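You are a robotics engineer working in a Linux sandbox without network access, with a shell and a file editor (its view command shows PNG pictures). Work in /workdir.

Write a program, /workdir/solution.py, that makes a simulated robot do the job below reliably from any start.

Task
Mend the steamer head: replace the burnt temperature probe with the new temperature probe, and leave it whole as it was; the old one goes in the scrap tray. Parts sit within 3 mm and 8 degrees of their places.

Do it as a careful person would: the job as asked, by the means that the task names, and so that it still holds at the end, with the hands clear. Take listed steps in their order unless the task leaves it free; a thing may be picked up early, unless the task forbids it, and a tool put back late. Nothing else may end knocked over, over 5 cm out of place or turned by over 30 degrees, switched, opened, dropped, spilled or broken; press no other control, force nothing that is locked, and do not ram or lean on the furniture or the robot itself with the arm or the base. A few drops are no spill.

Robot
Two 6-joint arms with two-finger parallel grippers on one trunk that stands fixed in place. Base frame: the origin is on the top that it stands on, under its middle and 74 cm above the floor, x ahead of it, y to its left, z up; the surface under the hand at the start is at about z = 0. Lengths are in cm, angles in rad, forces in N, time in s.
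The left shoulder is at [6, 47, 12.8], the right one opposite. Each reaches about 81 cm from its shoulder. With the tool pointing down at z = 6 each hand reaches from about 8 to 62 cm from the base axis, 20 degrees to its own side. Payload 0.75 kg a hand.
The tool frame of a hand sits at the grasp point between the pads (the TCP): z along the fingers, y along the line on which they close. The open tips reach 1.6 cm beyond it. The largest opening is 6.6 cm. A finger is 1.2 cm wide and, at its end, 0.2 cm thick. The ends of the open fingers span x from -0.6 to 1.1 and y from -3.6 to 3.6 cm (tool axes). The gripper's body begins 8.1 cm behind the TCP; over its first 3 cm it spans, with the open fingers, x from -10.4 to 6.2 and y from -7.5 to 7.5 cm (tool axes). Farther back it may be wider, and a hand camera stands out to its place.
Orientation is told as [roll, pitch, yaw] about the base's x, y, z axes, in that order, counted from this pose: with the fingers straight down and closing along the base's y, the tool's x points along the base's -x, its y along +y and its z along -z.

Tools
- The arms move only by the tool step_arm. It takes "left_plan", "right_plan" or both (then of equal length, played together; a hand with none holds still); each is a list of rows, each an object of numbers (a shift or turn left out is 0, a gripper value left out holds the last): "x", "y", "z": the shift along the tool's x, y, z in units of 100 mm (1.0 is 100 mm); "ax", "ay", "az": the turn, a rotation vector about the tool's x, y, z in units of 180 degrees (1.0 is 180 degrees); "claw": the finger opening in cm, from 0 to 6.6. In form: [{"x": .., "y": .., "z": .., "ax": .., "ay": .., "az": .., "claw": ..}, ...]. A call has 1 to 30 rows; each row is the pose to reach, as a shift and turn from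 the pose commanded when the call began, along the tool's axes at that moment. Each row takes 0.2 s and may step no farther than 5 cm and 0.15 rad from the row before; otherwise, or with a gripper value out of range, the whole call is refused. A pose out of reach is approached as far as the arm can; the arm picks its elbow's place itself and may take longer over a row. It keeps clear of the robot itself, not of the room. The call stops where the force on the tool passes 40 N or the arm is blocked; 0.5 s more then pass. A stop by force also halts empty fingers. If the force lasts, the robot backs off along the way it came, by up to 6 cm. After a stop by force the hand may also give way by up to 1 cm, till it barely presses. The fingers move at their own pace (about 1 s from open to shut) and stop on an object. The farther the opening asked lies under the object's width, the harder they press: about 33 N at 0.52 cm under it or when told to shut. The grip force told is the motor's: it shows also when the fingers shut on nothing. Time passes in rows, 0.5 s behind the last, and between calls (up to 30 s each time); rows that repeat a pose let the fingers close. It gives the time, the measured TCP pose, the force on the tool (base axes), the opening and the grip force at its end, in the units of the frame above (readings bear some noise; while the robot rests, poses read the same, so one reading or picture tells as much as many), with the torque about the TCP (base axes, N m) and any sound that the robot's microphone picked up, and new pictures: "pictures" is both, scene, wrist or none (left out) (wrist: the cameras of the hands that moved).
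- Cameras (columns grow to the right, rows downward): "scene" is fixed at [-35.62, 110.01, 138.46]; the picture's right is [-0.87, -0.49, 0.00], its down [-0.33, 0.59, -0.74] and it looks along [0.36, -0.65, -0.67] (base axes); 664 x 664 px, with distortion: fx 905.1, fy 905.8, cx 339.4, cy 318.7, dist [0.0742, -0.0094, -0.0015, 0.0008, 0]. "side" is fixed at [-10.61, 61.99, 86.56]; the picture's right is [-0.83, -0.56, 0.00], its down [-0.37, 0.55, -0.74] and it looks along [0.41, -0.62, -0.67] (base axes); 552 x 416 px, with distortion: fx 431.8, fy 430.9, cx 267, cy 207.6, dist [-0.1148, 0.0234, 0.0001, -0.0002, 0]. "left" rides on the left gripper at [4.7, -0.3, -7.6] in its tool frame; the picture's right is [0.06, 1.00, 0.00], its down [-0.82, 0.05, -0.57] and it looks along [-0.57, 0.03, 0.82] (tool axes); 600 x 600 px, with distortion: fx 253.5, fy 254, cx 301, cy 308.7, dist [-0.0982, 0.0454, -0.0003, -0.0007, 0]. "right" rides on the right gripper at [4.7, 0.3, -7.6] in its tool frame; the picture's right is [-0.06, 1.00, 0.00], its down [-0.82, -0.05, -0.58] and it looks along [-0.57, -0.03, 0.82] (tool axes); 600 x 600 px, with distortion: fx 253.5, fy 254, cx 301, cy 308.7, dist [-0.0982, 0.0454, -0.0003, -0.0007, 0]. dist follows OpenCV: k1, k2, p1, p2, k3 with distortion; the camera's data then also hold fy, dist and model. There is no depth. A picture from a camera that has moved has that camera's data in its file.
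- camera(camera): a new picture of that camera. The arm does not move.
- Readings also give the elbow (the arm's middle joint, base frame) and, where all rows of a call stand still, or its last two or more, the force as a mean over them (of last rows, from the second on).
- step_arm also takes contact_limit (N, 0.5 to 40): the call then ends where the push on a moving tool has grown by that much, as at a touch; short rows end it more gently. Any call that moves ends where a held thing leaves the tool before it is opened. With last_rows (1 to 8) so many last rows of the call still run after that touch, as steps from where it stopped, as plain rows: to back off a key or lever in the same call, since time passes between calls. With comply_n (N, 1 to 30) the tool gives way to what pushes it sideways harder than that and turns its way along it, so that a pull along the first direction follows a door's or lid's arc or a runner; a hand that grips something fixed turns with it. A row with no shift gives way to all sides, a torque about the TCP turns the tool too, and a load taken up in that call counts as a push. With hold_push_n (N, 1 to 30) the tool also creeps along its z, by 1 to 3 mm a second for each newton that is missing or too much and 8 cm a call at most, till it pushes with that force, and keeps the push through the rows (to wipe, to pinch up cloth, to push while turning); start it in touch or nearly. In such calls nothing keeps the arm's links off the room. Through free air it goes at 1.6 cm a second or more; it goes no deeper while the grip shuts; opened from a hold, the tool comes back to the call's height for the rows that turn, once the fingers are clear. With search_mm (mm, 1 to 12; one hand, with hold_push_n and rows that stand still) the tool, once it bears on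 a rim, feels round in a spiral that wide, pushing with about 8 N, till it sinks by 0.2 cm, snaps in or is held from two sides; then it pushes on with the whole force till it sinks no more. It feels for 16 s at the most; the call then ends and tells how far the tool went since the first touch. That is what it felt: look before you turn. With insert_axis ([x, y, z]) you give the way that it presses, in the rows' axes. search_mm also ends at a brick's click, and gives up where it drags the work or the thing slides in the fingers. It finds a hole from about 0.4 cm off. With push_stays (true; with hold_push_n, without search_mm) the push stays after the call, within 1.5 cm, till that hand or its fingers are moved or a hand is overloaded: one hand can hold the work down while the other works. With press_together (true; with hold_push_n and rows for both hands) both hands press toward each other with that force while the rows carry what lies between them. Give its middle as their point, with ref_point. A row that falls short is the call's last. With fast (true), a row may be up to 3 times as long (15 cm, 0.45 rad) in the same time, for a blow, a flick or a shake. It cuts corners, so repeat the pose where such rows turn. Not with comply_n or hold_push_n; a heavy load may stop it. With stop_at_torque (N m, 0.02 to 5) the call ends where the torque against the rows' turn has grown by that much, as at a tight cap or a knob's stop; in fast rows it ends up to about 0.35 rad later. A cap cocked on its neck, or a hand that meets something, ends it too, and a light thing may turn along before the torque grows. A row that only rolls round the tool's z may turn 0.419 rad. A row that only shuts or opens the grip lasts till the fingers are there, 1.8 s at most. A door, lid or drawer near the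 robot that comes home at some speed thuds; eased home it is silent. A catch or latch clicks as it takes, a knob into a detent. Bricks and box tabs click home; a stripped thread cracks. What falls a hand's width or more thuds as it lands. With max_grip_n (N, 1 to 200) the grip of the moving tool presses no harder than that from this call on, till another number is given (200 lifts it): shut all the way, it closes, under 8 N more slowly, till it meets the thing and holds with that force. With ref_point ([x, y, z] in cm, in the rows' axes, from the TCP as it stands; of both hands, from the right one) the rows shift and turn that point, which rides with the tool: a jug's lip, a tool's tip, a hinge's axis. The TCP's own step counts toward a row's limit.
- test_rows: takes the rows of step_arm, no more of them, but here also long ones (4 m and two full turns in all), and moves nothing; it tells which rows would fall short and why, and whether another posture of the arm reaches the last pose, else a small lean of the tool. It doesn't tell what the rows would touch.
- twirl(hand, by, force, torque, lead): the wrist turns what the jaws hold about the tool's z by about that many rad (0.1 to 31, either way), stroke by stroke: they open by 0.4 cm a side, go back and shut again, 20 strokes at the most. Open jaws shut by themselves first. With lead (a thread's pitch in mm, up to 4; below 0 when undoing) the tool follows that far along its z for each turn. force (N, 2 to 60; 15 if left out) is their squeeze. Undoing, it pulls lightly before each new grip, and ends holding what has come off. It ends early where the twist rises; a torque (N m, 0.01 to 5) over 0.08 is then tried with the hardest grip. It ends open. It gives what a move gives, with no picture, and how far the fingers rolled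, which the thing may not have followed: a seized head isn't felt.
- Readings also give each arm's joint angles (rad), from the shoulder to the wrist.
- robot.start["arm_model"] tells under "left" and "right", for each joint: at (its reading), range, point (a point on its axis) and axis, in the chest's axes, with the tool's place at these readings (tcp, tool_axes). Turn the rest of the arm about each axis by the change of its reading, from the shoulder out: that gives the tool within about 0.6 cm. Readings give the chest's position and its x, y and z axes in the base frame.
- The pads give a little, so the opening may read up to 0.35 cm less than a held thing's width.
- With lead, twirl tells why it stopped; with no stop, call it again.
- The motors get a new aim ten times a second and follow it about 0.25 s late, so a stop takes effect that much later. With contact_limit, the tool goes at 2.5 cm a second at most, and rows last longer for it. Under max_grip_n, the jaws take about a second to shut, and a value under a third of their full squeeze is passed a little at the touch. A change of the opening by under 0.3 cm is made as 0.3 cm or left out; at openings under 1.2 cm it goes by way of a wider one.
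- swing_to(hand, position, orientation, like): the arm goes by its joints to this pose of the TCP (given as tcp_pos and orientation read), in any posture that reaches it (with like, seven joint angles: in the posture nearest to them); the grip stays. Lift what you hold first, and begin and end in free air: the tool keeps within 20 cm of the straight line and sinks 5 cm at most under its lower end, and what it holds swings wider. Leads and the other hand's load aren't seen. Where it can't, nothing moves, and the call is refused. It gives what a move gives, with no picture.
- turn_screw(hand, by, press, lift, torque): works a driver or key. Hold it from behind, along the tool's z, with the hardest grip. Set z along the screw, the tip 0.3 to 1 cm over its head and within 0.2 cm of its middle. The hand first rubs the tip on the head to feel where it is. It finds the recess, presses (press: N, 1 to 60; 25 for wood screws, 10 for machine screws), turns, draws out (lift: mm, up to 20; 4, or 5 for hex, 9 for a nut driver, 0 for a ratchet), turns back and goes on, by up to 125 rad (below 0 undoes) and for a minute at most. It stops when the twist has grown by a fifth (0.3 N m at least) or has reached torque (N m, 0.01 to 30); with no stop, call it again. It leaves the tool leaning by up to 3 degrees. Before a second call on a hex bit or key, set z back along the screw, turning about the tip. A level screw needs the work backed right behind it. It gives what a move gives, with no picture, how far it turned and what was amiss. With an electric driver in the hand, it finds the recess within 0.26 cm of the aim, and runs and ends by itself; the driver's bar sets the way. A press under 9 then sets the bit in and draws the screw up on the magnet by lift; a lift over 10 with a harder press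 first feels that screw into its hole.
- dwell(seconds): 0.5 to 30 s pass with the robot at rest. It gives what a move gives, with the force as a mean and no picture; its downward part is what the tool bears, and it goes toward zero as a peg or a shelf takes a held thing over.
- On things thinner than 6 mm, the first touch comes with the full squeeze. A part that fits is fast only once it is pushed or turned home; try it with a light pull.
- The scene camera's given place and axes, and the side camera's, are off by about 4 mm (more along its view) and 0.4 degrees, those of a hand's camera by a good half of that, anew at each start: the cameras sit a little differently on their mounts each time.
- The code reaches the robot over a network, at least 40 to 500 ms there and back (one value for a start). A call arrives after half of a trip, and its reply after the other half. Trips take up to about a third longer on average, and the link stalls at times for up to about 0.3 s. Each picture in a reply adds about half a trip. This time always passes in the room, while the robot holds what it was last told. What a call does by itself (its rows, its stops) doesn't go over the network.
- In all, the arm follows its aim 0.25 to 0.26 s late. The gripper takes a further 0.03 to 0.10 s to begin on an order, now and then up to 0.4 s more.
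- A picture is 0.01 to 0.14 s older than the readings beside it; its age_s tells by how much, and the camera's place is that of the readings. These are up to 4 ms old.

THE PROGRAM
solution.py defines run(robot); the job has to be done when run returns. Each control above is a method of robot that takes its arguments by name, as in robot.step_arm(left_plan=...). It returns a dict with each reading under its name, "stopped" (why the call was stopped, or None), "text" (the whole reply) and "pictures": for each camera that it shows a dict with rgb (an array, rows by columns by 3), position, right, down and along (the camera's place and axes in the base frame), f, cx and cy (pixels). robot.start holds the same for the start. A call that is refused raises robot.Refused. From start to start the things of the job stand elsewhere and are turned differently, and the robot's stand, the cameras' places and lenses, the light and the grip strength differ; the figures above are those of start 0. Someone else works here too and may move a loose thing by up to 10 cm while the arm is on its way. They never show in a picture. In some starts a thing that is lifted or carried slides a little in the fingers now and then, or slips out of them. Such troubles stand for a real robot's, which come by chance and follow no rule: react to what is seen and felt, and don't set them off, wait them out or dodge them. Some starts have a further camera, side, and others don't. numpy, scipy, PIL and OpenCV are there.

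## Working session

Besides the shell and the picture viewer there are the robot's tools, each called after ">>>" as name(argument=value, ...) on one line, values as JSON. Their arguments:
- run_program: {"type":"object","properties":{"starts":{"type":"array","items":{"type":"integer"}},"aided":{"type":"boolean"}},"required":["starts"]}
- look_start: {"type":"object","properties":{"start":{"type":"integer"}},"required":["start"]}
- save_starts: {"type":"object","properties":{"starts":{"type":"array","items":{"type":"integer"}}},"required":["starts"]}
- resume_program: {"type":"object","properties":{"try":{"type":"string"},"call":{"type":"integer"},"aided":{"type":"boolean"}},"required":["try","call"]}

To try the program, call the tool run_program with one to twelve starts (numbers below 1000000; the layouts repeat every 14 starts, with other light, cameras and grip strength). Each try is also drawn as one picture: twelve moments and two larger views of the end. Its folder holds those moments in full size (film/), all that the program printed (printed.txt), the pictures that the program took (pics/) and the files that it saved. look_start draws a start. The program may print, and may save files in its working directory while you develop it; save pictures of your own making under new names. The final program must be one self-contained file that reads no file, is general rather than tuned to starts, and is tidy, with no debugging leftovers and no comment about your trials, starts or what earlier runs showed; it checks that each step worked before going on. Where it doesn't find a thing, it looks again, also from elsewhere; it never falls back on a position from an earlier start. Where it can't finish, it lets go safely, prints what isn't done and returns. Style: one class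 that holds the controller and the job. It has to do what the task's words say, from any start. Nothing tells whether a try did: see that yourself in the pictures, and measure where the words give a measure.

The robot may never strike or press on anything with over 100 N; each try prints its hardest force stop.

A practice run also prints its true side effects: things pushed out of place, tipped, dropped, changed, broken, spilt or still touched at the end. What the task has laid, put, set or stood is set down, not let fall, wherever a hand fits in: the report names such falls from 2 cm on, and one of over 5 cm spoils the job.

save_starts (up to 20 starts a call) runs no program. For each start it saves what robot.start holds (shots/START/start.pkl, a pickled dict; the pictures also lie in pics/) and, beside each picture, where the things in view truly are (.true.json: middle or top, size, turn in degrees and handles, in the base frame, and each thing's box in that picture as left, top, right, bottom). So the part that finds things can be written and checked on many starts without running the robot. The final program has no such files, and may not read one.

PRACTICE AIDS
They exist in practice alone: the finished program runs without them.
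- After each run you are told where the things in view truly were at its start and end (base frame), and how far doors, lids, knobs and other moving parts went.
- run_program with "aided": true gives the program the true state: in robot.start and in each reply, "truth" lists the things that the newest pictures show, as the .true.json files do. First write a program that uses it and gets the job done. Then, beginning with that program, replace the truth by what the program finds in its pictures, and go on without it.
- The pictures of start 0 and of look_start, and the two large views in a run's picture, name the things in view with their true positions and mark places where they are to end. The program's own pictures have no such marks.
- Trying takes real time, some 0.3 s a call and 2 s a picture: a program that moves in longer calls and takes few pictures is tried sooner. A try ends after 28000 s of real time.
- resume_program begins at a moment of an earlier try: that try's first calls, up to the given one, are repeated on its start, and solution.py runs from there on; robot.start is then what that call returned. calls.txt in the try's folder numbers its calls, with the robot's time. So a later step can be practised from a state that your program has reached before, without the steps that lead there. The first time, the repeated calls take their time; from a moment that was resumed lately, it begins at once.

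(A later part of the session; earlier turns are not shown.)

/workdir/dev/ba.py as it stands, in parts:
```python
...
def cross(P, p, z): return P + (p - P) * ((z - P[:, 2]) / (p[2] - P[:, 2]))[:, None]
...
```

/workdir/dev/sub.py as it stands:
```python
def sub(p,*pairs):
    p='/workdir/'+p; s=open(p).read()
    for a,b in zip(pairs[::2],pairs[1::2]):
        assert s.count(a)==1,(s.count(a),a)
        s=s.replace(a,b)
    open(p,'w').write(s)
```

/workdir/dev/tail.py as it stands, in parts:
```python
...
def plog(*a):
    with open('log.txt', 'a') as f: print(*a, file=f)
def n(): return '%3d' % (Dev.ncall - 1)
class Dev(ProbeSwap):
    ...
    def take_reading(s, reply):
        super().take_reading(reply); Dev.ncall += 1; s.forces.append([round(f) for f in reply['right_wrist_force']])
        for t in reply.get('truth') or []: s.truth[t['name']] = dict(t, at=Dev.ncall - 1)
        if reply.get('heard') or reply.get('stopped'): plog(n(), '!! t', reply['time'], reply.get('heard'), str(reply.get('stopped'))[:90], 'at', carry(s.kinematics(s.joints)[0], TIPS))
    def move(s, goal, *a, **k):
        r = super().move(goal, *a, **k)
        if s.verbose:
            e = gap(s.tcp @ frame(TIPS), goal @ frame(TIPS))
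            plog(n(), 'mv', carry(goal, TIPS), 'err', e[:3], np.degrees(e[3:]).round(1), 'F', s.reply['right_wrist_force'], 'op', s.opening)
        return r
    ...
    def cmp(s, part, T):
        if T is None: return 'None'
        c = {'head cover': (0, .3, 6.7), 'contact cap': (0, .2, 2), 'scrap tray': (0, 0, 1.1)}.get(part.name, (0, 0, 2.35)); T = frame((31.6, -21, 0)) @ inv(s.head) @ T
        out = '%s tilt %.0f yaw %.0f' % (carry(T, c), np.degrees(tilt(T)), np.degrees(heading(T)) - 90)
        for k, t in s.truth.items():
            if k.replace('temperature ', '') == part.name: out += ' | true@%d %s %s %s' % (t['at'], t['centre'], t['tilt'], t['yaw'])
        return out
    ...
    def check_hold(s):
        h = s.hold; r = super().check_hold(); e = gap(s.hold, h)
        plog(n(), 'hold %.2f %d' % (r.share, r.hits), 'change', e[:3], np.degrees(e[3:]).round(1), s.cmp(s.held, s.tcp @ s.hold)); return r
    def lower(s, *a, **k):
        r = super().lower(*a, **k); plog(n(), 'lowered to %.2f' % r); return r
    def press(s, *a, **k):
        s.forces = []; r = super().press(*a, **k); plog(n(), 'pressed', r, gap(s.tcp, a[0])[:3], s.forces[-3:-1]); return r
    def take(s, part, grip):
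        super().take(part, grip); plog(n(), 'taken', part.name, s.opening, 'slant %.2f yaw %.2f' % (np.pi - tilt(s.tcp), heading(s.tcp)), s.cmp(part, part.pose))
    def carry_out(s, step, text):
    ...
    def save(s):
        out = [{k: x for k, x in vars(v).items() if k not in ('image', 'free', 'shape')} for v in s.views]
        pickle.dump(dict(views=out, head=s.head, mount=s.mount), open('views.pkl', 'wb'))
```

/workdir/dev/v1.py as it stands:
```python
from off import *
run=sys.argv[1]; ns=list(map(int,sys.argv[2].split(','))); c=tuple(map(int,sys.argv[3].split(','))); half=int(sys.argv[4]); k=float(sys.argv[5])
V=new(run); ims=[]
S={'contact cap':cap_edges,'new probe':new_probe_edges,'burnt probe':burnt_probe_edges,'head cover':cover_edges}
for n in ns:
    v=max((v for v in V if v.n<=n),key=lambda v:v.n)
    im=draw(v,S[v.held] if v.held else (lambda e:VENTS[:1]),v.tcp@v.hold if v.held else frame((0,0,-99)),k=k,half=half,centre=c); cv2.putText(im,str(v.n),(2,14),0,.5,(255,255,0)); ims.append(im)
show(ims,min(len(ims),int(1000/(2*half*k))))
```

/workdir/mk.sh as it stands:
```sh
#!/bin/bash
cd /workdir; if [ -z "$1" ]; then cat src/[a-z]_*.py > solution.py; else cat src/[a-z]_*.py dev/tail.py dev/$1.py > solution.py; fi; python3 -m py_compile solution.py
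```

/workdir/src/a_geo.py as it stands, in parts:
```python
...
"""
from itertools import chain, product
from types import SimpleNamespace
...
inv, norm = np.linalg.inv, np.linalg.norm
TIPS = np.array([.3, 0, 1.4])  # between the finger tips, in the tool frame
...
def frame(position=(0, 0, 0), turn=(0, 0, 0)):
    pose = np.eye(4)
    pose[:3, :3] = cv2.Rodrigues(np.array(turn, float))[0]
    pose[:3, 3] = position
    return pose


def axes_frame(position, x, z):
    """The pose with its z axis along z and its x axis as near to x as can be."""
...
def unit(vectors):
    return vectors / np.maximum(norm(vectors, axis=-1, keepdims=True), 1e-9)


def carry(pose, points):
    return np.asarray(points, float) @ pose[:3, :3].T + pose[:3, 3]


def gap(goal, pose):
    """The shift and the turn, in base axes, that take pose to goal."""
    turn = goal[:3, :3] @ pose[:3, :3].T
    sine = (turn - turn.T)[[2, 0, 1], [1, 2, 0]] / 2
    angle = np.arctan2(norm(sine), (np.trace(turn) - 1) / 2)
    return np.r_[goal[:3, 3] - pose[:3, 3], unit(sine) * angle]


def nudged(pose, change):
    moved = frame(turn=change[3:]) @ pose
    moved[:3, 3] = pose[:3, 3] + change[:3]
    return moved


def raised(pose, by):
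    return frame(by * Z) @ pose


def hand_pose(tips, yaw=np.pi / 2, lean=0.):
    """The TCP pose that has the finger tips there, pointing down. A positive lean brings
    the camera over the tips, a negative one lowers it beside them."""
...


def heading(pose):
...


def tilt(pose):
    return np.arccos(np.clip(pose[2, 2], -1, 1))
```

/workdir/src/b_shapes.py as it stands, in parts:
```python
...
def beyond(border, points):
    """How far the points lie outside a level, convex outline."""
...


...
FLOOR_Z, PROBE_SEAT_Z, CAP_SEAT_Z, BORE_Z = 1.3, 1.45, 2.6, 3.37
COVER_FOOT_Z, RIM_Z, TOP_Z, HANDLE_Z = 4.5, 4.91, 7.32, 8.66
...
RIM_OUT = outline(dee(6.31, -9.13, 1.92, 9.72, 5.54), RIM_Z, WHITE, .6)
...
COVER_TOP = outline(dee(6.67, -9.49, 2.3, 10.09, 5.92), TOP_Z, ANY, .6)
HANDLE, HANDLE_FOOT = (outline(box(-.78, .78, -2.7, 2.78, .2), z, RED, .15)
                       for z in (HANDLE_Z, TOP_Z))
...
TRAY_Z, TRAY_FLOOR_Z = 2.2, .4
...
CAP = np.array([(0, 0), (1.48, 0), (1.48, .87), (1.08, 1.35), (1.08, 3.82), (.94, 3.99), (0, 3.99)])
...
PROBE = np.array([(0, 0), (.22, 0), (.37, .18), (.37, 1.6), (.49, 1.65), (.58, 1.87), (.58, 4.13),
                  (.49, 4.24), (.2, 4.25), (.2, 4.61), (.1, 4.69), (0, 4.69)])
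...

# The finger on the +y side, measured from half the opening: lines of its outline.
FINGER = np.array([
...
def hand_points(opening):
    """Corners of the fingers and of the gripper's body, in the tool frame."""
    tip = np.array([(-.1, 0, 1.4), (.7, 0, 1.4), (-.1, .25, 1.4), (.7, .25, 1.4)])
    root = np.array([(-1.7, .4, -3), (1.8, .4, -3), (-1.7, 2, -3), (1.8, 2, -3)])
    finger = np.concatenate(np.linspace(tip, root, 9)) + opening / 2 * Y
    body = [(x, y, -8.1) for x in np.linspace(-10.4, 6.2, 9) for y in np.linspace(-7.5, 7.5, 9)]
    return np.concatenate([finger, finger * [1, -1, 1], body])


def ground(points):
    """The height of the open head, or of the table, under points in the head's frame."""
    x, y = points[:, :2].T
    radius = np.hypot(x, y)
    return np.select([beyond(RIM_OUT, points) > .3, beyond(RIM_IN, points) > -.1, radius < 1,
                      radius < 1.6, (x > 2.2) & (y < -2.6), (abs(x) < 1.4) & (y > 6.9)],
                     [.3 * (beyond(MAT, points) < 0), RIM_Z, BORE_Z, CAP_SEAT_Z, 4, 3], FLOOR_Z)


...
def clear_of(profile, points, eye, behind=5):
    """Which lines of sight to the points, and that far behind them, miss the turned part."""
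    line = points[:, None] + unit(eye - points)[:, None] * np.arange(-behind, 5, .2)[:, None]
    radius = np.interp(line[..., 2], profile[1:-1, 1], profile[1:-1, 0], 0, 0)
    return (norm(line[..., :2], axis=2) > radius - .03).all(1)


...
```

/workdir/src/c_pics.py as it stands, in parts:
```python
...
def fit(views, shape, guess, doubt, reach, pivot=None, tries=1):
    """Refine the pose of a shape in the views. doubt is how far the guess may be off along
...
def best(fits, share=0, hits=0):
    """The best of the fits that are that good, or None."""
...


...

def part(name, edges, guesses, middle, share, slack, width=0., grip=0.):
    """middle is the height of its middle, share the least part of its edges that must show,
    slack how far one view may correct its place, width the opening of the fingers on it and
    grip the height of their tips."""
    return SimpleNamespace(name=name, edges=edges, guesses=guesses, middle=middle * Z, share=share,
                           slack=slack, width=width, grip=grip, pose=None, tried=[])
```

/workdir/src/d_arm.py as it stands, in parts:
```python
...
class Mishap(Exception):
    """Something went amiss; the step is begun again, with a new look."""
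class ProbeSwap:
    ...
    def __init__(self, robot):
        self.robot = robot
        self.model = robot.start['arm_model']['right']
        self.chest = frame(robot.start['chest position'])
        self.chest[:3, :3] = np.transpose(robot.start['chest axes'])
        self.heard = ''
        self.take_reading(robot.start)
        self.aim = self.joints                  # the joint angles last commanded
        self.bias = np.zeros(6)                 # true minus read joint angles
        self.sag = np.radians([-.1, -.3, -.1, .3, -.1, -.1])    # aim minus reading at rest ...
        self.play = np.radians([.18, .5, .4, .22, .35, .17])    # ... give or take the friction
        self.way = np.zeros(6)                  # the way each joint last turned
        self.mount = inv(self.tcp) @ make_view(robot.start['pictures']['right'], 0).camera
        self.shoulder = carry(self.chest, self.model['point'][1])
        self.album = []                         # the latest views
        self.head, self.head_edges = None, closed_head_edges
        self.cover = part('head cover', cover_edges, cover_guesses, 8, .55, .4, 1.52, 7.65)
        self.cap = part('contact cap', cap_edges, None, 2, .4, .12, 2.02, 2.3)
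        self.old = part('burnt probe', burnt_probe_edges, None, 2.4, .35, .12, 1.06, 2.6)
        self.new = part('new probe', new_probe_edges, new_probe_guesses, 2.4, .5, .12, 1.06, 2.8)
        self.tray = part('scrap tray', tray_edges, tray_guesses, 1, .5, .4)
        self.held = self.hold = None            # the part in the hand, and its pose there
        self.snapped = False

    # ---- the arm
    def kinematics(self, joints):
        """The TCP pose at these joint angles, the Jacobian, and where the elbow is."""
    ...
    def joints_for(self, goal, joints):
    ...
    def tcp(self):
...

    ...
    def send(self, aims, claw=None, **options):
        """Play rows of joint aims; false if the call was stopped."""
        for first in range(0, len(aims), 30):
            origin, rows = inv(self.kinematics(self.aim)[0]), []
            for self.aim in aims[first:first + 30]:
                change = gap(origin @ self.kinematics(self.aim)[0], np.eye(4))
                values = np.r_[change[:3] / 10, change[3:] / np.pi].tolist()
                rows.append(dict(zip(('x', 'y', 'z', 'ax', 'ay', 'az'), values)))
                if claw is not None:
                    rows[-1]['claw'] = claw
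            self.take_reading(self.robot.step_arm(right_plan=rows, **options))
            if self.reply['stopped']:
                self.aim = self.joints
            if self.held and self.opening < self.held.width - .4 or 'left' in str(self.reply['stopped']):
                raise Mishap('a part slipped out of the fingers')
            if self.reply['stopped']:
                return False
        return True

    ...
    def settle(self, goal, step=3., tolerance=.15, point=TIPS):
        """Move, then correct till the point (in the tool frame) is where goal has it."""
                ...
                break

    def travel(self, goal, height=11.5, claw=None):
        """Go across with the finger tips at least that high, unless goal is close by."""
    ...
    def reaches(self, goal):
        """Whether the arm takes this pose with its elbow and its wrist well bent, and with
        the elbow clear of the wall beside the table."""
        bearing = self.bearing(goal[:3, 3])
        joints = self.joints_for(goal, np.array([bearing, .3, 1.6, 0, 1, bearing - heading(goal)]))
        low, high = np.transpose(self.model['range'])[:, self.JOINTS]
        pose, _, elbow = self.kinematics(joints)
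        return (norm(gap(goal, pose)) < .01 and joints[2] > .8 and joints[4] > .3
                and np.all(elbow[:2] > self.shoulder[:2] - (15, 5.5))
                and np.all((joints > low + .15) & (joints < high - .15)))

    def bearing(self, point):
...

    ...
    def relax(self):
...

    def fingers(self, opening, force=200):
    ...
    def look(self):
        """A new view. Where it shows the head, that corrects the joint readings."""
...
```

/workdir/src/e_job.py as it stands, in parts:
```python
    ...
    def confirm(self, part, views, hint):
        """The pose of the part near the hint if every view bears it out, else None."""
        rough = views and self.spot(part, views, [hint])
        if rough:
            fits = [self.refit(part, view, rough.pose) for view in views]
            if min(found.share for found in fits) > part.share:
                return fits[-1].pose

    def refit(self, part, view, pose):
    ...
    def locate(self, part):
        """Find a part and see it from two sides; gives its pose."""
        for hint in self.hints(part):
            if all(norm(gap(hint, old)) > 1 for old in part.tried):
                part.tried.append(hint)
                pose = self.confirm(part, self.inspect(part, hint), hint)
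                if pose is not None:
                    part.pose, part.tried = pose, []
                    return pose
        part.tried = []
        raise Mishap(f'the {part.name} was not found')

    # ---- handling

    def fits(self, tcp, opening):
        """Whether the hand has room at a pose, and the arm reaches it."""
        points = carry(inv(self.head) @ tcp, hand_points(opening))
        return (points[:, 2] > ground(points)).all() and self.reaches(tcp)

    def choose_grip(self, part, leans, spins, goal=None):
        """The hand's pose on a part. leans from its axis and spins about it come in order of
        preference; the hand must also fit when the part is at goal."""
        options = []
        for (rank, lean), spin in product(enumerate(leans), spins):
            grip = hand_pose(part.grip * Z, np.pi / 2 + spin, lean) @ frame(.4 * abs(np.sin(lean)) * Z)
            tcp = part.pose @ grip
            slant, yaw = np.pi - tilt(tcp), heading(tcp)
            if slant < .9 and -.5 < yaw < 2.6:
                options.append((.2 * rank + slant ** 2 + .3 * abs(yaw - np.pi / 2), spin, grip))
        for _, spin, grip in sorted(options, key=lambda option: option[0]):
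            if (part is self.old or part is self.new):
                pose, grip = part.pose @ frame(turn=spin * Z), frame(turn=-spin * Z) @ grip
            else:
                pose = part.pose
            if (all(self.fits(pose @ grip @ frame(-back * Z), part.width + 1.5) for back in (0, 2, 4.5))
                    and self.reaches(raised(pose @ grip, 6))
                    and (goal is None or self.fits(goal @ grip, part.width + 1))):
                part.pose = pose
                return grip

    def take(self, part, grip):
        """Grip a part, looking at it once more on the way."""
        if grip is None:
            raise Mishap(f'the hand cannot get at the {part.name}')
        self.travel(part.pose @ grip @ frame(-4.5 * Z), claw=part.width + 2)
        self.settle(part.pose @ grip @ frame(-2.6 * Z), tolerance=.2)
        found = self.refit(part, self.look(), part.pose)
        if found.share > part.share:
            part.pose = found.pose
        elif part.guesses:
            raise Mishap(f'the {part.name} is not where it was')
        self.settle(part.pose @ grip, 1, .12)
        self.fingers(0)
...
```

View /tmp/m.png

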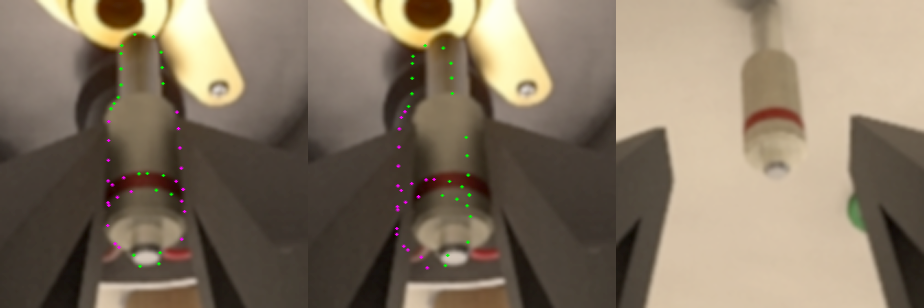

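```bash
cd /workdir
python3 - <<'E'
s=open('/workdir/src/e_job.py').read()
head=s[:s.index('    # ---- handling')]
open('/workdir/src/e_job.py','w').write(head)
open('/workdir/src/f_steps.py','w').write('''    # ---- handling

    def ground(self, points):
        """The height of what lies under the points: the table, the head or its cover."""
        height = head_height(carry(inv(self.head), points))
        if self.head_edges is open_head_edges:
            height = np.maximum(height, cover_height(carry(inv(self.cover.pose), points)))
        return height

    def fits(self, part, tcp, opening):
        """Whether the hand has room at a pose beside the other parts, and the arm reaches it."""
        points = carry(tcp, hand_points(opening))
        if part is not self.cover and (points[:, 2] < self.ground(points) - .2).any():
            return False
        for other in (self.cap, self.old, self.new):
            if other is not part and other.pose is not None:
                if within(other.profile + (.2, 0), carry(inv(other.pose), points)).any():
                    return False
        return self.reaches(tcp)

    def plan(self, part, leans, spins, goals):
        """The easiest way to grip a part and to hold it so at one of the goals, or None.
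        The hand's leans from the part's axis come in order of preference; spins are about it."""
        options = []
        for (rank, lean), spin in product(enumerate(leans), spins):
            pose, turn = part.pose, frame(turn=spin * Z)
            grip = hand_pose(part.grip * Z, lean=lean) @ frame(.42 * abs(np.sin(lean)) * Z)
            if part.profile is PROBE:
                pose = axes_frame(pose[:3, 3], np.cross(pose[:3, 2], Z) + .1 * X * pose[2, 2],
                                  pose[:3, 2]) @ turn
            else:
                grip = turn @ grip
            if slant(pose @ grip) < 1 and -.55 < heading(pose @ grip) < 2.65:
                options += [SimpleNamespace(pose=pose, grip=grip, goal=goal, effort=.2 * rank
                                            + effort(pose @ grip) + effort(goal @ grip))
                            for goal in goals if slant(goal @ grip) < 1]
        for opening, option in product((2, 1), sorted(options, key=lambda option: option.effort)):
            tcp, option.opening = option.pose @ option.grip, part.width + opening
            if (all(self.fits(part, tcp @ frame(-back * Z), option.opening) for back in (0, 2, 4.5))
                    and self.reaches(raised(tcp, 6))
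                    and self.fits(part, option.goal @ option.grip, part.width + 1)):
                return option

    def take(self, part, plan):
        """Grip a part as planned, looking at it once more on the way."""
        if not plan:
            raise Mishap(f'the hand cannot get at the {part.name}')
        part.pose, grip = plan.pose, plan.grip
        self.travel(part.pose @ grip @ frame(-4.5 * Z), claw=plan.opening)
        self.settle(part.pose @ grip @ frame(-2.6 * Z), tolerance=.2)
        found = self.refit(part, self.look(), part.pose)
        if found.share > part.share:
            part.pose = found.pose
        elif beyond(RIM_OUT, carry(inv(self.head) @ part.pose, [part.middle])) > 0:
            raise Mishap(f'the {part.name} is not where it was')
        self.settle(part.pose @ grip, 1, .12)
        self.fingers(0)
        if abs(self.opening - part.width) > .3:
            raise Mishap(f'the {part.name} was not gripped')
        hold = inv(self.tcp) @ part.pose
        hold = axes_frame(hold[:3, 3], hold[:3, 0], hold[:3, 2] * [1, 0, 1])
        hold[1, 3] = 0  # the pads centre and square what they close on
        self.held, self.hold, part.seated = part, hold, False

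    def check_hold(self):
        """Look how the part now sits in the fingers; gives how far it has shifted there."""
        part, view = self.held, self.look()
        pads, before = view.tcp @ frame(TIPS - Z), view.tcp @ self.hold
        guesses = [raised(pads @ frame(turn=turn * Y) @ inv(pads) @ before, -slide)
                   for turn in (0, -.2, .2, -.4, .4) for slide in (0, .6)]
        found = best((fit([view], part.edges, guess, (.2, .06, .25, .02, .06, .03), 7, pads, 3)
                      for guess in guesses), part.share)
        if not found:
            raise Mishap(f'the {part.name} does not sit well in the fingers')
        self.hold = inv(view.tcp) @ found.pose
        return norm(gap(found.pose, before)[:3])

    def holding_at(self, pose):
        """The TCP pose that brings the held part to pose."""
        return pose @ inv(self.hold)

    def lift(self):
        """Draw the held part straight up, off its seat if it has one, to its carrying height."""
        start = self.tcp
        for rise in np.arange(.7, 2.6, .3):
            self.move(raised(start, rise), free=False)
            if self.tcp[2, 3] > start[2, 3] + .45:
                break
        else:
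            raise Mishap(f'the {self.held.name} does not come off')
        self.move(raised(start, max(self.held.aloft - (start @ self.hold)[2, 3], .7)), 1.5)

    def bring(self, goal):
        """Right the lifted part, and carry it to over goal."""
        aloft, pose = self.held.aloft, self.tcp @ self.hold
        if norm(gap(goal, pose)[3:]) > 1.2:
            self.move(hand_pose((*carry(self.tcp, TIPS)[:2], aloft + 2.8)), 2)
        elif pose[:3, 2] @ goal[:3, 2] < .99:
            self.move(self.holding_at(axes_frame(pose[:3, 3], pose[:3, 0], goal[:3, 2])), 2)
        self.move(self.holding_at(raised(goal, aloft - goal[2, 3])), 2)

    def fetch(self, part, plan):
        self.take(part, plan)
        if part is self.cover:
            self.head_edges = None
        self.lift()
        self.bring(plan.goal)

    def release(self):
        part, self.held = self.held, None
        self.relax()
        part.pose = self.tcp @ self.hold
        self.fingers(part.width + 1.4)
        self.move(self.tcp @ frame(-3.5 * Z), 1)

    def set_down(self, pose):
        self.settle(self.holding_at(raised(pose, 1.3)), 1.5, .25)
        self.lower(self.holding_at(pose), 1)
        self.release()

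    def offer(self, pose, depth):
        """Line the held part up over its seat and feel it that deep in; true if it got there."""
        self.settle(self.holding_at(raised(pose, depth + 1)), 1.5, .25)
        if self.check_hold() > .6:
            return False
        if not self.fits(self.held, self.holding_at(pose), self.held.width + .5):
            raise Mishap(f'the {self.held.name} needs a new grip')
        self.settle(self.holding_at(raised(pose, depth + .35)), 1, .1, self.hold[:3, 3])
        if depth > 1:
            height = self.lower(self.holding_at(raised(pose, depth - .8)), 0)
            if height > .3 or self.check_hold() > .4:
                return False
        if self.lower(self.holding_at(pose), .6) > .4:
            self.check_hold()
        return (self.tcp @ self.hold)[2, 3] - pose[2, 3] < .7

    def seat(self, pose, depth, snaps):
        """Put the held part into its seat, press it till it snaps if it does so, and let go."""
        part = self.held
        for _ in range(4):
            self.heard = ''
            if self.offer(pose, depth) and (not snaps or self.press(self.holding_at(pose), 34)):
                part.seated = True
                self.release()
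                part.pose = pose
                return
            self.lift()
        raise Mishap(f'the {part.name} does not go home')

    def back_off(self):
        """Set down what is held, at its resting place if the way there is free, and raise the hand."""
        part = self.held
        if part and self.opening < part.width - .4:
            self.held, part.pose, self.album = None, self.tcp @ self.hold, []
        elif part and part.rest is not None:
            rest, part.rest = part.rest, None
            self.lift()
            self.bring(rest)
            self.set_down(rest)
        elif part:
            self.lower(self.tcp, 9)
            self.release()
        self.relax()
        self.fingers(min(max(self.opening, 2.6), 6.6))
        self.move(raised(self.tcp, max(13 - carry(self.tcp, TIPS)[2], 1)), 1.5, free=False)

    def at_home(self, part, height, shift):
        """Whether a part is within that shift of its seat, and square to it."""
        pose = inv(raised(self.head, height)) @ part.pose
        angle = tilt(pose) if part.profile is PROBE else norm(gap(pose, np.eye(4))[3:])
        return norm(carry(pose, part.middle) - part.middle) < shift and angle < .13

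    # ---- the steps: each looks, and gives True if it sees its work done; else it acts

    def remove_cover(self):
        cover = self.cover
        if cover.pose is not self.head:
            pose = inv(self.head) @ self.locate(cover)
            if tilt(pose) < .1 and beyond(RIM_OUT, carry(pose, COVER_TOP[:, 0])).min() > 0:
                self.head_edges = open_head_edges
                return True
        cover.rest = self.head @ frame((-16.6, 2, -COVER_FOOT_Z))
        self.fetch(cover, self.plan(cover, [0, .25, -.25, .5], [0, np.pi], [cover.rest]))
        self.set_down(cover.rest)

    def remove_cap(self):
        cap = self.cap
        axis = carry(inv(self.head) @ self.locate(cap), np.outer(range(5), Z))
        if norm(axis[:, :2], axis=1).min() > 1.8:
            return True
        cap.rest = self.head @ frame((0, 4.4, FLOOR_Z))
        self.fetch(cap, self.plan(cap, CAP_LEANS, CAP_SPINS, [cap.rest]))
        self.set_down(cap.rest)
        cap.pose = cap.rest @ frame((0, -.5, .55), .38 * X)  # its wires push it over

    def scrap_old_probe(self):
        old, tray = self.old, self.tray
        self.locate(tray)
        x, y, z = carry(inv(tray.pose) @ self.locate(old), old.middle)
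        if abs(x) < 4.7 and abs(y) < 3.5 and z < 3.3:
            return True
        goals = [frame(tray.pose[:3, 3] + TRAY_FLOOR_Z * Z) @ pose
                 for pose in [np.eye(4), *lying(Y), *lying(-Y)]]
        plan = self.plan(old, [0, *FISHING_LEANS, .3, -.3, .6, -.6], PROBE_SPINS, goals)
        self.fetch(old, plan)
        place = tray.pose[:3, 3]
        if self.refit(tray, self.look(), tray.pose).share < tray.share:
            plan.goal = frame(self.locate(tray)[:3, 3] - place) @ plan.goal
            self.bring(plan.goal)
        self.set_down(plan.goal)

    def fit_new_probe(self):
        new, home = self.new, raised(self.head, PROBE_SEAT_Z)
        self.locate(new)
        if self.at_home(new, PROBE_SEAT_Z, .4):
            return True
        plan = (self.plan(new, [-.3, -.45, -.15, 0, -.6, -.75], PROBE_SPINS, [home])
                or self.plan(new, [.67], PROBE_SPINS, [home @ frame(turn=Z)]))
        if plan:
            new.rest = plan.pose
            self.fetch(new, plan)
            self.seat(plan.goal, BORE_Z - PROBE_SEAT_Z, False)
        else:
            # It has fallen: lay it on the parked cover, where the hand can come at it aslant.
            bench = frame(carry(self.locate(self.cover), (0, 6.3, TOP_Z)))
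            plan = self.plan(new, FISHING_LEANS, PROBE_SPINS, [bench @ pose for pose in lying(-X)])
            new.rest = None
            self.fetch(new, plan)
            self.set_down(plan.goal)

    def refit_cap(self):
        cap, home = self.cap, raised(self.head, CAP_SEAT_Z)
        self.locate(cap)
        if cap.seated and self.at_home(cap, CAP_SEAT_Z, .35):
            return True
        cap.rest = self.head @ frame((0, 4.4, FLOOR_Z))
        self.fetch(cap, self.plan(cap, CAP_LEANS, CAP_SPINS, [home]))
        self.seat(home, 3.55, True)

    def refit_cover(self):
        cover = self.cover
        self.locate(cover)
        if cover.seated and self.at_home(cover, 0, .6):
            return True
        cover.rest = self.head @ frame((-16.6, 2, -COVER_FOOT_Z))
        self.fetch(cover, self.plan(cover, [0, .25, -.25, .5], [0, np.pi], [self.head]))
        self.seat(self.head, .5, True)

    def run(self):
        steps = [(self.survey, 'find the steamer head'),
                 (self.remove_cover, 'take off the cover'),
                 (self.remove_cap, 'pull off the contact cap'),
                 (self.scrap_old_probe, 'put the burnt probe in the scrap tray'),
                 (self.fit_new_probe, 'put in the new probe'),
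                 (self.refit_cap, 'press on the contact cap'),
                 (self.refit_cover, 'press on the cover')]
        while steps and self.carry_out(*steps[0]):
            steps.pop(0)
        self.get_clear()
        print('Not done: ' + '; '.join(text for _, text in steps) if steps else 'The head is mended.')

    def carry_out(self, step, text):
        for _ in range(10):
            try:
                if step():
                    return True
            except Mishap as mishap:
                print(f'On the way to {text}: {mishap}.')
                self.get_clear()
        return False

    def get_clear(self):
        for _ in range(3):
            with suppress(Mishap):
                return self.back_off()


def run(robot):
    ProbeSwap(robot).run()
''')
E
cd dev; python3 - <<'E'
from sub import sub
sub('src/a_geo.py','from itertools','from contextlib import suppress\nfrom itertools',
'''    return np.arccos(np.clip(pose[2, 2], -1, 1))
''','''    return np.arccos(np.clip(pose[2, 2], -1, 1))


def slant(tcp):
    return np.pi - tilt(tcp)


def effort(tcp):
    """How far the hand is from pointing straight down, with its camera looking along y."""
    return slant(tcp) ** 2 + .3 * np.arccos(np.sin(heading(tcp)))
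''')
sub('src/b_shapes.py','''def ground(points):''','''def lying(way):
    """The poses of a probe that lies over the origin with its top that way, either side up."""
    return [axes_frame(.58 * Z - 2.6 * way, side * np.cross(way, Z), way) for side in (1, -1)]


def within(profile, points):
    radius = np.interp(points[..., 2], profile[1:-1, 1], profile[1:-1, 0], 0, 0)
    return norm(points[..., :2], axis=-1) < radius - .03


def cover_height(points):
    """The height of the parked cover under points in its frame."""
    return np.select([beyond(HANDLE, points) < .4, beyond(COVER_TOP, points) < .3],
                     [HANDLE_Z - COVER_FOOT_Z, TOP_Z - COVER_FOOT_Z], 0) * (points[:, 2] > -99)


def head_height(points):''',
'''    radius = np.interp(line[..., 2], profile[1:-1, 1], profile[1:-1, 0], 0, 0)
    return (norm(line[..., :2], axis=2) > radius - .03).all(1)''','''    return ~within(profile, line).any(1)''',
" * (points[:, 2] > -99)","",
"body = [(x, y, -8.1)","body = [(x, y, -7.4)",
'''# The finger on the +y''','''# How the hand may lean from the axis of a part, and spin about it, to grip it.
CAP_LEANS, CAP_SPINS = [0, .25, -.25, .5, -.5, .7, -.7], [0, .3, -.3, .6, -.6]
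FISHING_LEANS = np.outer([np.pi / 2, 1.25, 1.9, .95], [1, -1]).ravel()
PROBE_SPINS = np.arange(24) * np.pi / 12

# The finger on the +y''')
s=open('/workdir/src/c_pics.py').read()
s=s[:s.index('def part(')]+'''@dataclass(eq=False)
class Part:
    name: str
    edges: object               # gives its edge marks as seen from a point
    guesses: object             # gives poses at which it may show in a view
    middle: np.ndarray
    share: float                # the least part of its edges that must show
    slack: float                # how far one view may correct its place
    width: float = 0            # the opening of the fingers on it
    grip: float = 0             # the height of their tips on it
    aloft: float = 0            # the height at which it is carried
    profile: np.ndarray = None
    pose: np.ndarray = None     # where it last was
    rest: np.ndarray = None     # where it can be set down after a mishap
    seated: bool = False
    tried: tuple = ()           # the poses at which it has been looked for
'''
open('/workdir/src/c_pics.py','w').write(s)
sub('src/a_geo.py','from itertools','from dataclasses import dataclass\nfrom itertools')
s=open('/workdir/src/d_arm.py').read()
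a=s.index("        self.cover = part("); b=s.index("        self.held = self.hold")
s=s[:a]+'''        self.cover = Part('head cover', cover_edges, cover_guesses, 8 * Z, .55, .4, 1.52, 7.65, 3.4)
        self.cap = Part('contact cap', cap_edges, None, 2 * Z, .4, .12, 2.02, 2.3, 7.1, CAP)
        self.old = Part('burnt probe', burnt_probe_edges, None, 2.4 * Z, .35, .12, 1.06, 2.7, 6.2, PROBE)
        self.new = Part('new probe', new_probe_edges, new_probe_guesses, 2.4 * Z, .5, .12, 1.06, 2.9, 6.6,
                        PROBE)
        self.tray = Part('scrap tray', tray_edges, tray_guesses, Z, .5, .4)
'''+s[b:]
open('/workdir/src/d_arm.py','w').write(s)
sub('src/d_arm.py',"        self.snapped = False\n","",
'''            self.take_reading(self.robot.step_arm(right_plan=rows, **options))
''','''            try:
                self.take_reading(self.robot.step_arm(right_plan=rows, **options))
            except self.robot.Refused as refusal:
                self.aim = aim
                raise Mishap(f'a move was refused ({refusal})') from None
''',
"            origin, rows = inv(self.kinematics(self.aim)[0]), []","            aim, origin, rows = self.aim, inv(self.kinematics(self.aim)[0]), []",
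'''        joints = self.joints_for(goal, np.array([bearing, .3, 1.6, 0, 1, bearing - heading(goal)]))''',
'''        roll = (bearing - heading(goal) + np.pi) % (2 * np.pi) - np.pi
        joints = self.joints_for(goal, np.array([bearing, .3, 1.6, 0, 1, roll]))''')
sub('src/e_job.py',"part.tried.append(hint)","part.tried += (hint,)","part.pose, part.tried = pose, []","part.pose, part.tried = pose, ()","        part.tried = []\n","        part.tried = ()\n",
'''            if min(found.share for found in fits) > part.share:''','''            shares = [found.share / part.share for found in fits]
            if np.mean(shares) > 1 and min(shares) > .75:''')
sub('dev/tail.py',"""plog(n(), 'hold %.2f %d' % (r.share, r.hits), 'change', e[:3]""","""plog(n(), 'hold %.2f' % r, 'change', e[:3]""",
"def take(s, part, grip):\n        super().take(part, grip);","def take(s, part, plan):\n        super().take(part, plan);")
E
cat > x7.py <<'E'
def run(robot):
    s = Dev(robot); rng = np.random.default_rng(int(abs(robot.start['right_joint angles'][1] * 1e3 + robot.start['pictures']['right']['f'] * 1e3)))
    def drop(part, plan, lo, hi, zlow=0):
        s.take(part, plan)
        if part is s.cover: s.head_edges = None
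        s.lift(); a = s.tcp; b = s.holding_at(raised(plan.goal, part.aloft - plan.goal[2, 3]))
        s.move(nudged(a, rng.uniform(lo, hi) * gap(b, a)) if part is not s.new else raised(nudged(b, rng.uniform(lo, hi) * gap(a, b) / norm(gap(a, b)[:3])), -zlow))
        s.held = None; part.pose = s.tcp @ s.hold; plog(n(), 'DROP', part.name, s.cmp(part, part.pose)[:30]); s.fingers(part.width + .8); s.album = []; s.back_off()
    def pairs(part):
        T = frame(carry(part.pose, part.middle) * [1, 1, 0])
        for yaw in (-.7, .7):
            s.travel(hand_pose(T[:3, 3] + 11 * Z, s.bearing(T[:3, 3]) + yaw), claw=6.6); v = s.look(); v.tag = part.name
        plog(n(), 'LANDED', part.name, s.cmp(part, part.pose).split('|')[-1]); part.pose = None
    try:
        s.carry_out(s.survey, 'survey')
        drop(s.cover, s.plan(s.cover, [0], [0], [s.head @ frame((-16.6, 2, -COVER_FOOT_Z))]), .1, .8)
        if not s.carry_out(s.remove_cover, 'cover'): return
        drop(s.cap, s.plan(s.cap, [0], [0], [s.head @ frame((0, 4.4, FLOOR_Z))]), 0, 1); pairs(s.cap)
        drop(s.old, s.plan(s.old, [0], PROBE_SPINS, [s.head @ frame((-6, -21, 0))]), .02, .6); pairs(s.old)
        s.locate(s.new)
        drop(s.new, s.plan(s.new, [-.3, -.45, -.6, -.75], PROBE_SPINS, [raised(s.head, PROBE_SEAT_Z)]), 0, 9); pairs(s.new)
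    except Exception:
        import traceback; plog(traceback.format_exc()[-300:]); print('CRASH')
    finally: plog(n(), 'end'); s.save()
E
cd ..; ./mk.sh x7; cd dev; python3 - <<'E'
from k1 import *
s.head=frame((31.6,-21,0)); s.cover.pose=s.head; s.cap.pose=raised(s.head,CAP_SEAT_Z); s.old.pose=raised(s.head,PROBE_SEAT_Z)
import time
def P(*a):
    t=time.time(); p=s.plan(*a)
    print(None if not p else 'slant %.2f head %.2f -> %.2f %.2f open %.1f'%(slant(p.pose@p.grip),heading(p.pose@p.grip),slant(p.goal@p.grip),heading(p.goal@p.grip),p.opening),'%.1fs'%(time.time()-t))
park=s.head@frame((-16.6,2,-4.5)); P(s.cover,[0,.25],[0,np.pi],[park]); s.cover.pose=park; s.head_edges=open_head_edges
rest=s.head@frame((0,4.4,FLOOR_Z)); P(s.cap,CAP_LEANS,CAP_SPINS,[rest]); s.cap.pose=rest@frame((0,-.5,.55),.38*X)
goals=[frame((22,-42,.4))@p for p in [np.eye(4),*lying(Y),*lying(-Y)]]
P(s.old,[0,*FISHING_LEANS,.3,-.3,.6,-.6],PROBE_SPINS,goals)
s.old.pose=frame((28,-25,1.3))@lying(unit(X+Y))[0]; P(s.old,[0,*FISHING_LEANS,.3,-.3,.6,-.6],PROBE_SPINS,goals)
s.old.pose=goals[0]; home=raised(s.head,PROBE_SEAT_Z)
for xy in ((46,-1.9),(41.2,6.6),(18.4,5.9),(25.8,10),(35,-3),(50,5)):
    s.new.pose=frame((*xy,0)); P(s.new,[-.3,-.45,-.15,0,-.6,-.75],PROBE_SPINS,[home])
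bench=frame(carry(park,(0,6.3,TOP_Z))); s.new.pose=bench@lying(-X)[0]; P(s.new,[.67],PROBE_SPINS,[home@frame(turn=Z)])
for w in (X,-X,Y,-Y):
    s.new.pose=frame((30,-3,0))@lying(w)[0]; P(s.new,[.67],PROBE_SPINS,[home@frame(turn=Z)]); P(s.new,FISHING_LEANS,PROBE_SPINS,[bench@p for p in lying(-X)])
s.new.pose=home; P(s.cap,CAP_LEANS,CAP_SPINS,[raised(s.head,CAP_SEAT_Z)])
for xy in ((7,-27),(11,-11),(15,-29)):
    s.cover.pose=frame((*xy,-4.5)); P(s.cover,[0,.25,-.25,.5],[0,np.pi],[s.head])
E
```

```text
Traceback (most recent call last):
  File "<stdin>", line 7, in <module>
  File "<stdin>", line 5, in P
AttributeError: 'ProbeSwap' object has no attribute 'plan'. Did you mean: 'play'?
```

```bash
cd /workdir; ls; cat mk.sh; wc -l src/*; cat dev/k1.py; cat dev/tail.py; cat dev/y2.py; cat dev/x7.py
```

```text
__pycache__
dev
mk.sh
mont.py
pics
pr.sh
runs
shots
show_truth.py
solution.py
src
start0
sum.sh
tr.sh
#!/bin/bash
cd /workdir; if [ -z "$1" ]; then cat src/[a-z]_*.py > solution.py; else cat src/[a-z]_*.py dev/tail.py dev/$1.py > solution.py; fi; python3 -m py_compile solution.py
   87 src/a_geo.py
  243 src/b_shapes.py
  226 src/c_pics.py
  220 src/d_arm.py
  127 src/e_job.py
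  279 src/f_steps.py
 1182 total
import pickle, glob, numpy as np
exec(''.join(open(f).read() for f in sorted(glob.glob('/workdir/src/[a-e]_*.py'))))
np.set_printoptions(precision=2, suppress=True, linewidth=200)
class R: start = pickle.load(open('/workdir/shots/0/start.pkl','rb'))
s = ProbeSwap(R)
def jj(goal):
    b = s.bearing(goal[:3,3]); return s.joints_for(goal, np.array([b,.3,1.6,0,1,b-heading(goal)]))
def elbow(j): return s.shoulder + 31.3*np.array([np.sin(j[1]+.196)*np.cos(j[0]), np.sin(j[1]+.196)*np.sin(j[0]), np.cos(j[1]+.196)])
if __name__ == '__main__':
  for run in ('012_start0','012_start4','011_start1'):
    D = pickle.load(open(f'/workdir/runs/{run}/views.pkl','rb'))
    J = np.array([jj(v['tcp']) for v in D['views']]); o = np.argsort(J[:,1])[:4]
    for i in o: print(run, carry(D['views'][i]['tcp'], TIPS), J[i], elbow(J[i]))
  for tips, yaw, lean in (((19.7,-41.7,10.7), 1.05, -.25), ((19.7,-41.7,10.7), -.35, -.25),((21.9,-41.8,17.1), -.35, -.25), ((22,-42,3), 1.57, 0), ((22,-42,8), 1.57, 0), ((22,-42,13), 1.57, 0), ((22,-42,19), 1.57, 0), ((22,-46,19), 1.57, 0),((15,-21,3),1.57,0)):
    j = jj(hand_pose(tips,yaw,lean)); print(tips,yaw,lean,j,elbow(j))


# ======== dev only
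import pickle, time
np.set_printoptions(precision=2, suppress=True, linewidth=220)
def plog(*a):
    with open('log.txt', 'a') as f: print(*a, file=f)
def n(): return '%3d' % (Dev.ncall - 1)
class Dev(ProbeSwap):
    views = []; truth = {}; ncall = 0; forces = []; verbose = False; drops = {}; count = {}
    def take_reading(s, reply):
        super().take_reading(reply); Dev.ncall += 1; s.forces.append([round(f) for f in reply['right_wrist_force']])
        for t in reply.get('truth') or []: s.truth[t['name']] = dict(t, at=Dev.ncall - 1)
        if reply.get('heard') or reply.get('stopped'): plog(n(), '!! t', reply['time'], reply.get('heard'), str(reply.get('stopped'))[:90], 'at', carry(s.kinematics(s.joints)[0], TIPS))
    def move(s, goal, *a, **k):
        r = super().move(goal, *a, **k)
        if s.verbose:
            e = gap(s.tcp @ frame(TIPS), goal @ frame(TIPS))
            plog(n(), 'mv', carry(goal, TIPS), 'err', e[:3], np.degrees(e[3:]).round(1), 'F', s.reply['right_wrist_force'], 'op', s.opening)
        return r
    def snapshot(s):
        v = super().snapshot(); v.n = Dev.ncall - 1; v.truth = s.reply.get('truth'); v.head = s.head; v.held = s.held and s.held.name; v.hold = s.hold; s.views.append(v); return v
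    def correct(s, view, *a):
        t = s.tcp; super().correct(view, *a); e = gap(s.tcp @ frame(TIPS), t @ frame(TIPS))
        if norm(e[:3]) > .2: plog(n(), 'fix jump', e[:3], np.degrees(e[3:]).round(1), 'bias', np.degrees(s.bias).round(1))
    def cmp(s, part, T):
        if T is None: return 'None'
        c = {'head cover': (0, .3, 6.7), 'contact cap': (0, .2, 2), 'scrap tray': (0, 0, 1.1)}.get(part.name, (0, 0, 2.35)); T = frame((31.6, -21, 0)) @ inv(s.head) @ T
        out = '%s tilt %.0f yaw %.0f' % (carry(T, c), np.degrees(tilt(T)), np.degrees(heading(T)) - 90)
        for k, t in s.truth.items():
            if k.replace('temperature ', '') == part.name: out += ' | true@%d %s %s %s' % (t['at'], t['centre'], t['tilt'], t['yaw'])
        return out
    def confirm(s, part, views, hint):
        r = super().confirm(part, views, hint)
        sh = [round(fit([v], part.edges, hint if r is None else r, (.12, .01), 5, tries=4).share, 2) for v in views]
        plog(n(), 'confirm', part.name, 'ok' if r is not None else 'NO', list(map(float, sh)), s.cmp(part, hint if r is None else r)); return r
    def check_hold(s):
        h = s.hold; r = super().check_hold(); e = gap(s.hold, h)
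        plog(n(), 'hold %.2f' % r, 'change', e[:3], np.degrees(e[3:]).round(1), s.cmp(s.held, s.tcp @ s.hold)); return r
    def lower(s, *a, **k):
        r = super().lower(*a, **k); plog(n(), 'lowered to %.2f' % r); return r
    def press(s, *a, **k):
        s.forces = []; r = super().press(*a, **k); plog(n(), 'pressed', r, gap(s.tcp, a[0])[:3], s.forces[-3:-1]); return r
    def take(s, part, plan):
        super().take(part, plan); plog(n(), 'taken', part.name, s.opening, 'slant %.2f yaw %.2f' % (np.pi - tilt(s.tcp), heading(s.tcp)), s.cmp(part, part.pose))
    def carry_out(s, step, text):
        plog(n(), '====', text, 't', s.reply['time']); s.step = step.__name__
        def wrapped():
            try: return step()
            except Mishap as m: plog(n(), 'MISHAP', m); raise
        return super().carry_out(wrapped, text)
    def save(s):
        out = [{k: x for k, x in vars(v).items() if k not in ('image', 'free', 'shape')} for v in s.views]
        pickle.dump(dict(views=out, head=s.head, mount=s.mount), open('views.pkl', 'wb'))
def run(robot):
    s = Dev(robot)
    try: s.run()
    except Exception:
        import traceback; plog(traceback.format_exc()); print('CRASH')
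    finally: plog(n(), 'end t', s.reply['time'], 'head', s.head[:3, 3], '%.1f' % np.degrees(heading(s.head)), 'cpu %.0f' % time.process_time()); s.save()
def run(robot):
    s = Dev(robot); rng = np.random.default_rng(int(abs(robot.start['right_joint angles'][1] * 1e3 + robot.start['pictures']['right']['f'] * 1e3)))
    def drop(part, plan, lo, hi, zlow=0):
        s.take(part, plan)
        if part is s.cover: s.head_edges = None
        s.lift(); a = s.tcp; b = s.holding_at(raised(plan.goal, part.aloft - plan.goal[2, 3]))
        s.move(nudged(a, rng.uniform(lo, hi) * gap(b, a)) if part is not s.new else raised(nudged(b, rng.uniform(lo, hi) * gap(a, b) / norm(gap(a, b)[:3])), -zlow))
        s.held = None; part.pose = s.tcp @ s.hold; plog(n(), 'DROP', part.name, s.cmp(part, part.pose)[:30]); s.fingers(part.width + .8); s.album = []; s.back_off()
    def pairs(part):
        T = frame(carry(part.pose, part.middle) * [1, 1, 0])
        for yaw in (-.7, .7):
            s.travel(hand_pose(T[:3, 3] + 11 * Z, s.bearing(T[:3, 3]) + yaw), claw=6.6); v = s.look(); v.tag = part.name
        plog(n(), 'LANDED', part.name, s.cmp(part, part.pose).split('|')[-1]); part.pose = None
    try:
        s.carry_out(s.survey, 'survey')
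        drop(s.cover, s.plan(s.cover, [0], [0], [s.head @ frame((-16.6, 2, -COVER_FOOT_Z))]), .1, .8)
        if not s.carry_out(s.remove_cover, 'cover'): return
        drop(s.cap, s.plan(s.cap, [0], [0], [s.head @ frame((0, 4.4, FLOOR_Z))]), 0, 1); pairs(s.cap)
        drop(s.old, s.plan(s.old, [0], PROBE_SPINS, [s.head @ frame((-6, -21, 0))]), .02, .6); pairs(s.old)
        s.locate(s.new)
        drop(s.new, s.plan(s.new, [-.3, -.45, -.6, -.75], PROBE_SPINS, [raised(s.head, PROBE_SEAT_Z)]), 0, 9); pairs(s.new)
    except Exception:
        import traceback; plog(traceback.format_exc()[-300:]); print('CRASH')
    finally: plog(n(), 'end'); s.save()
```

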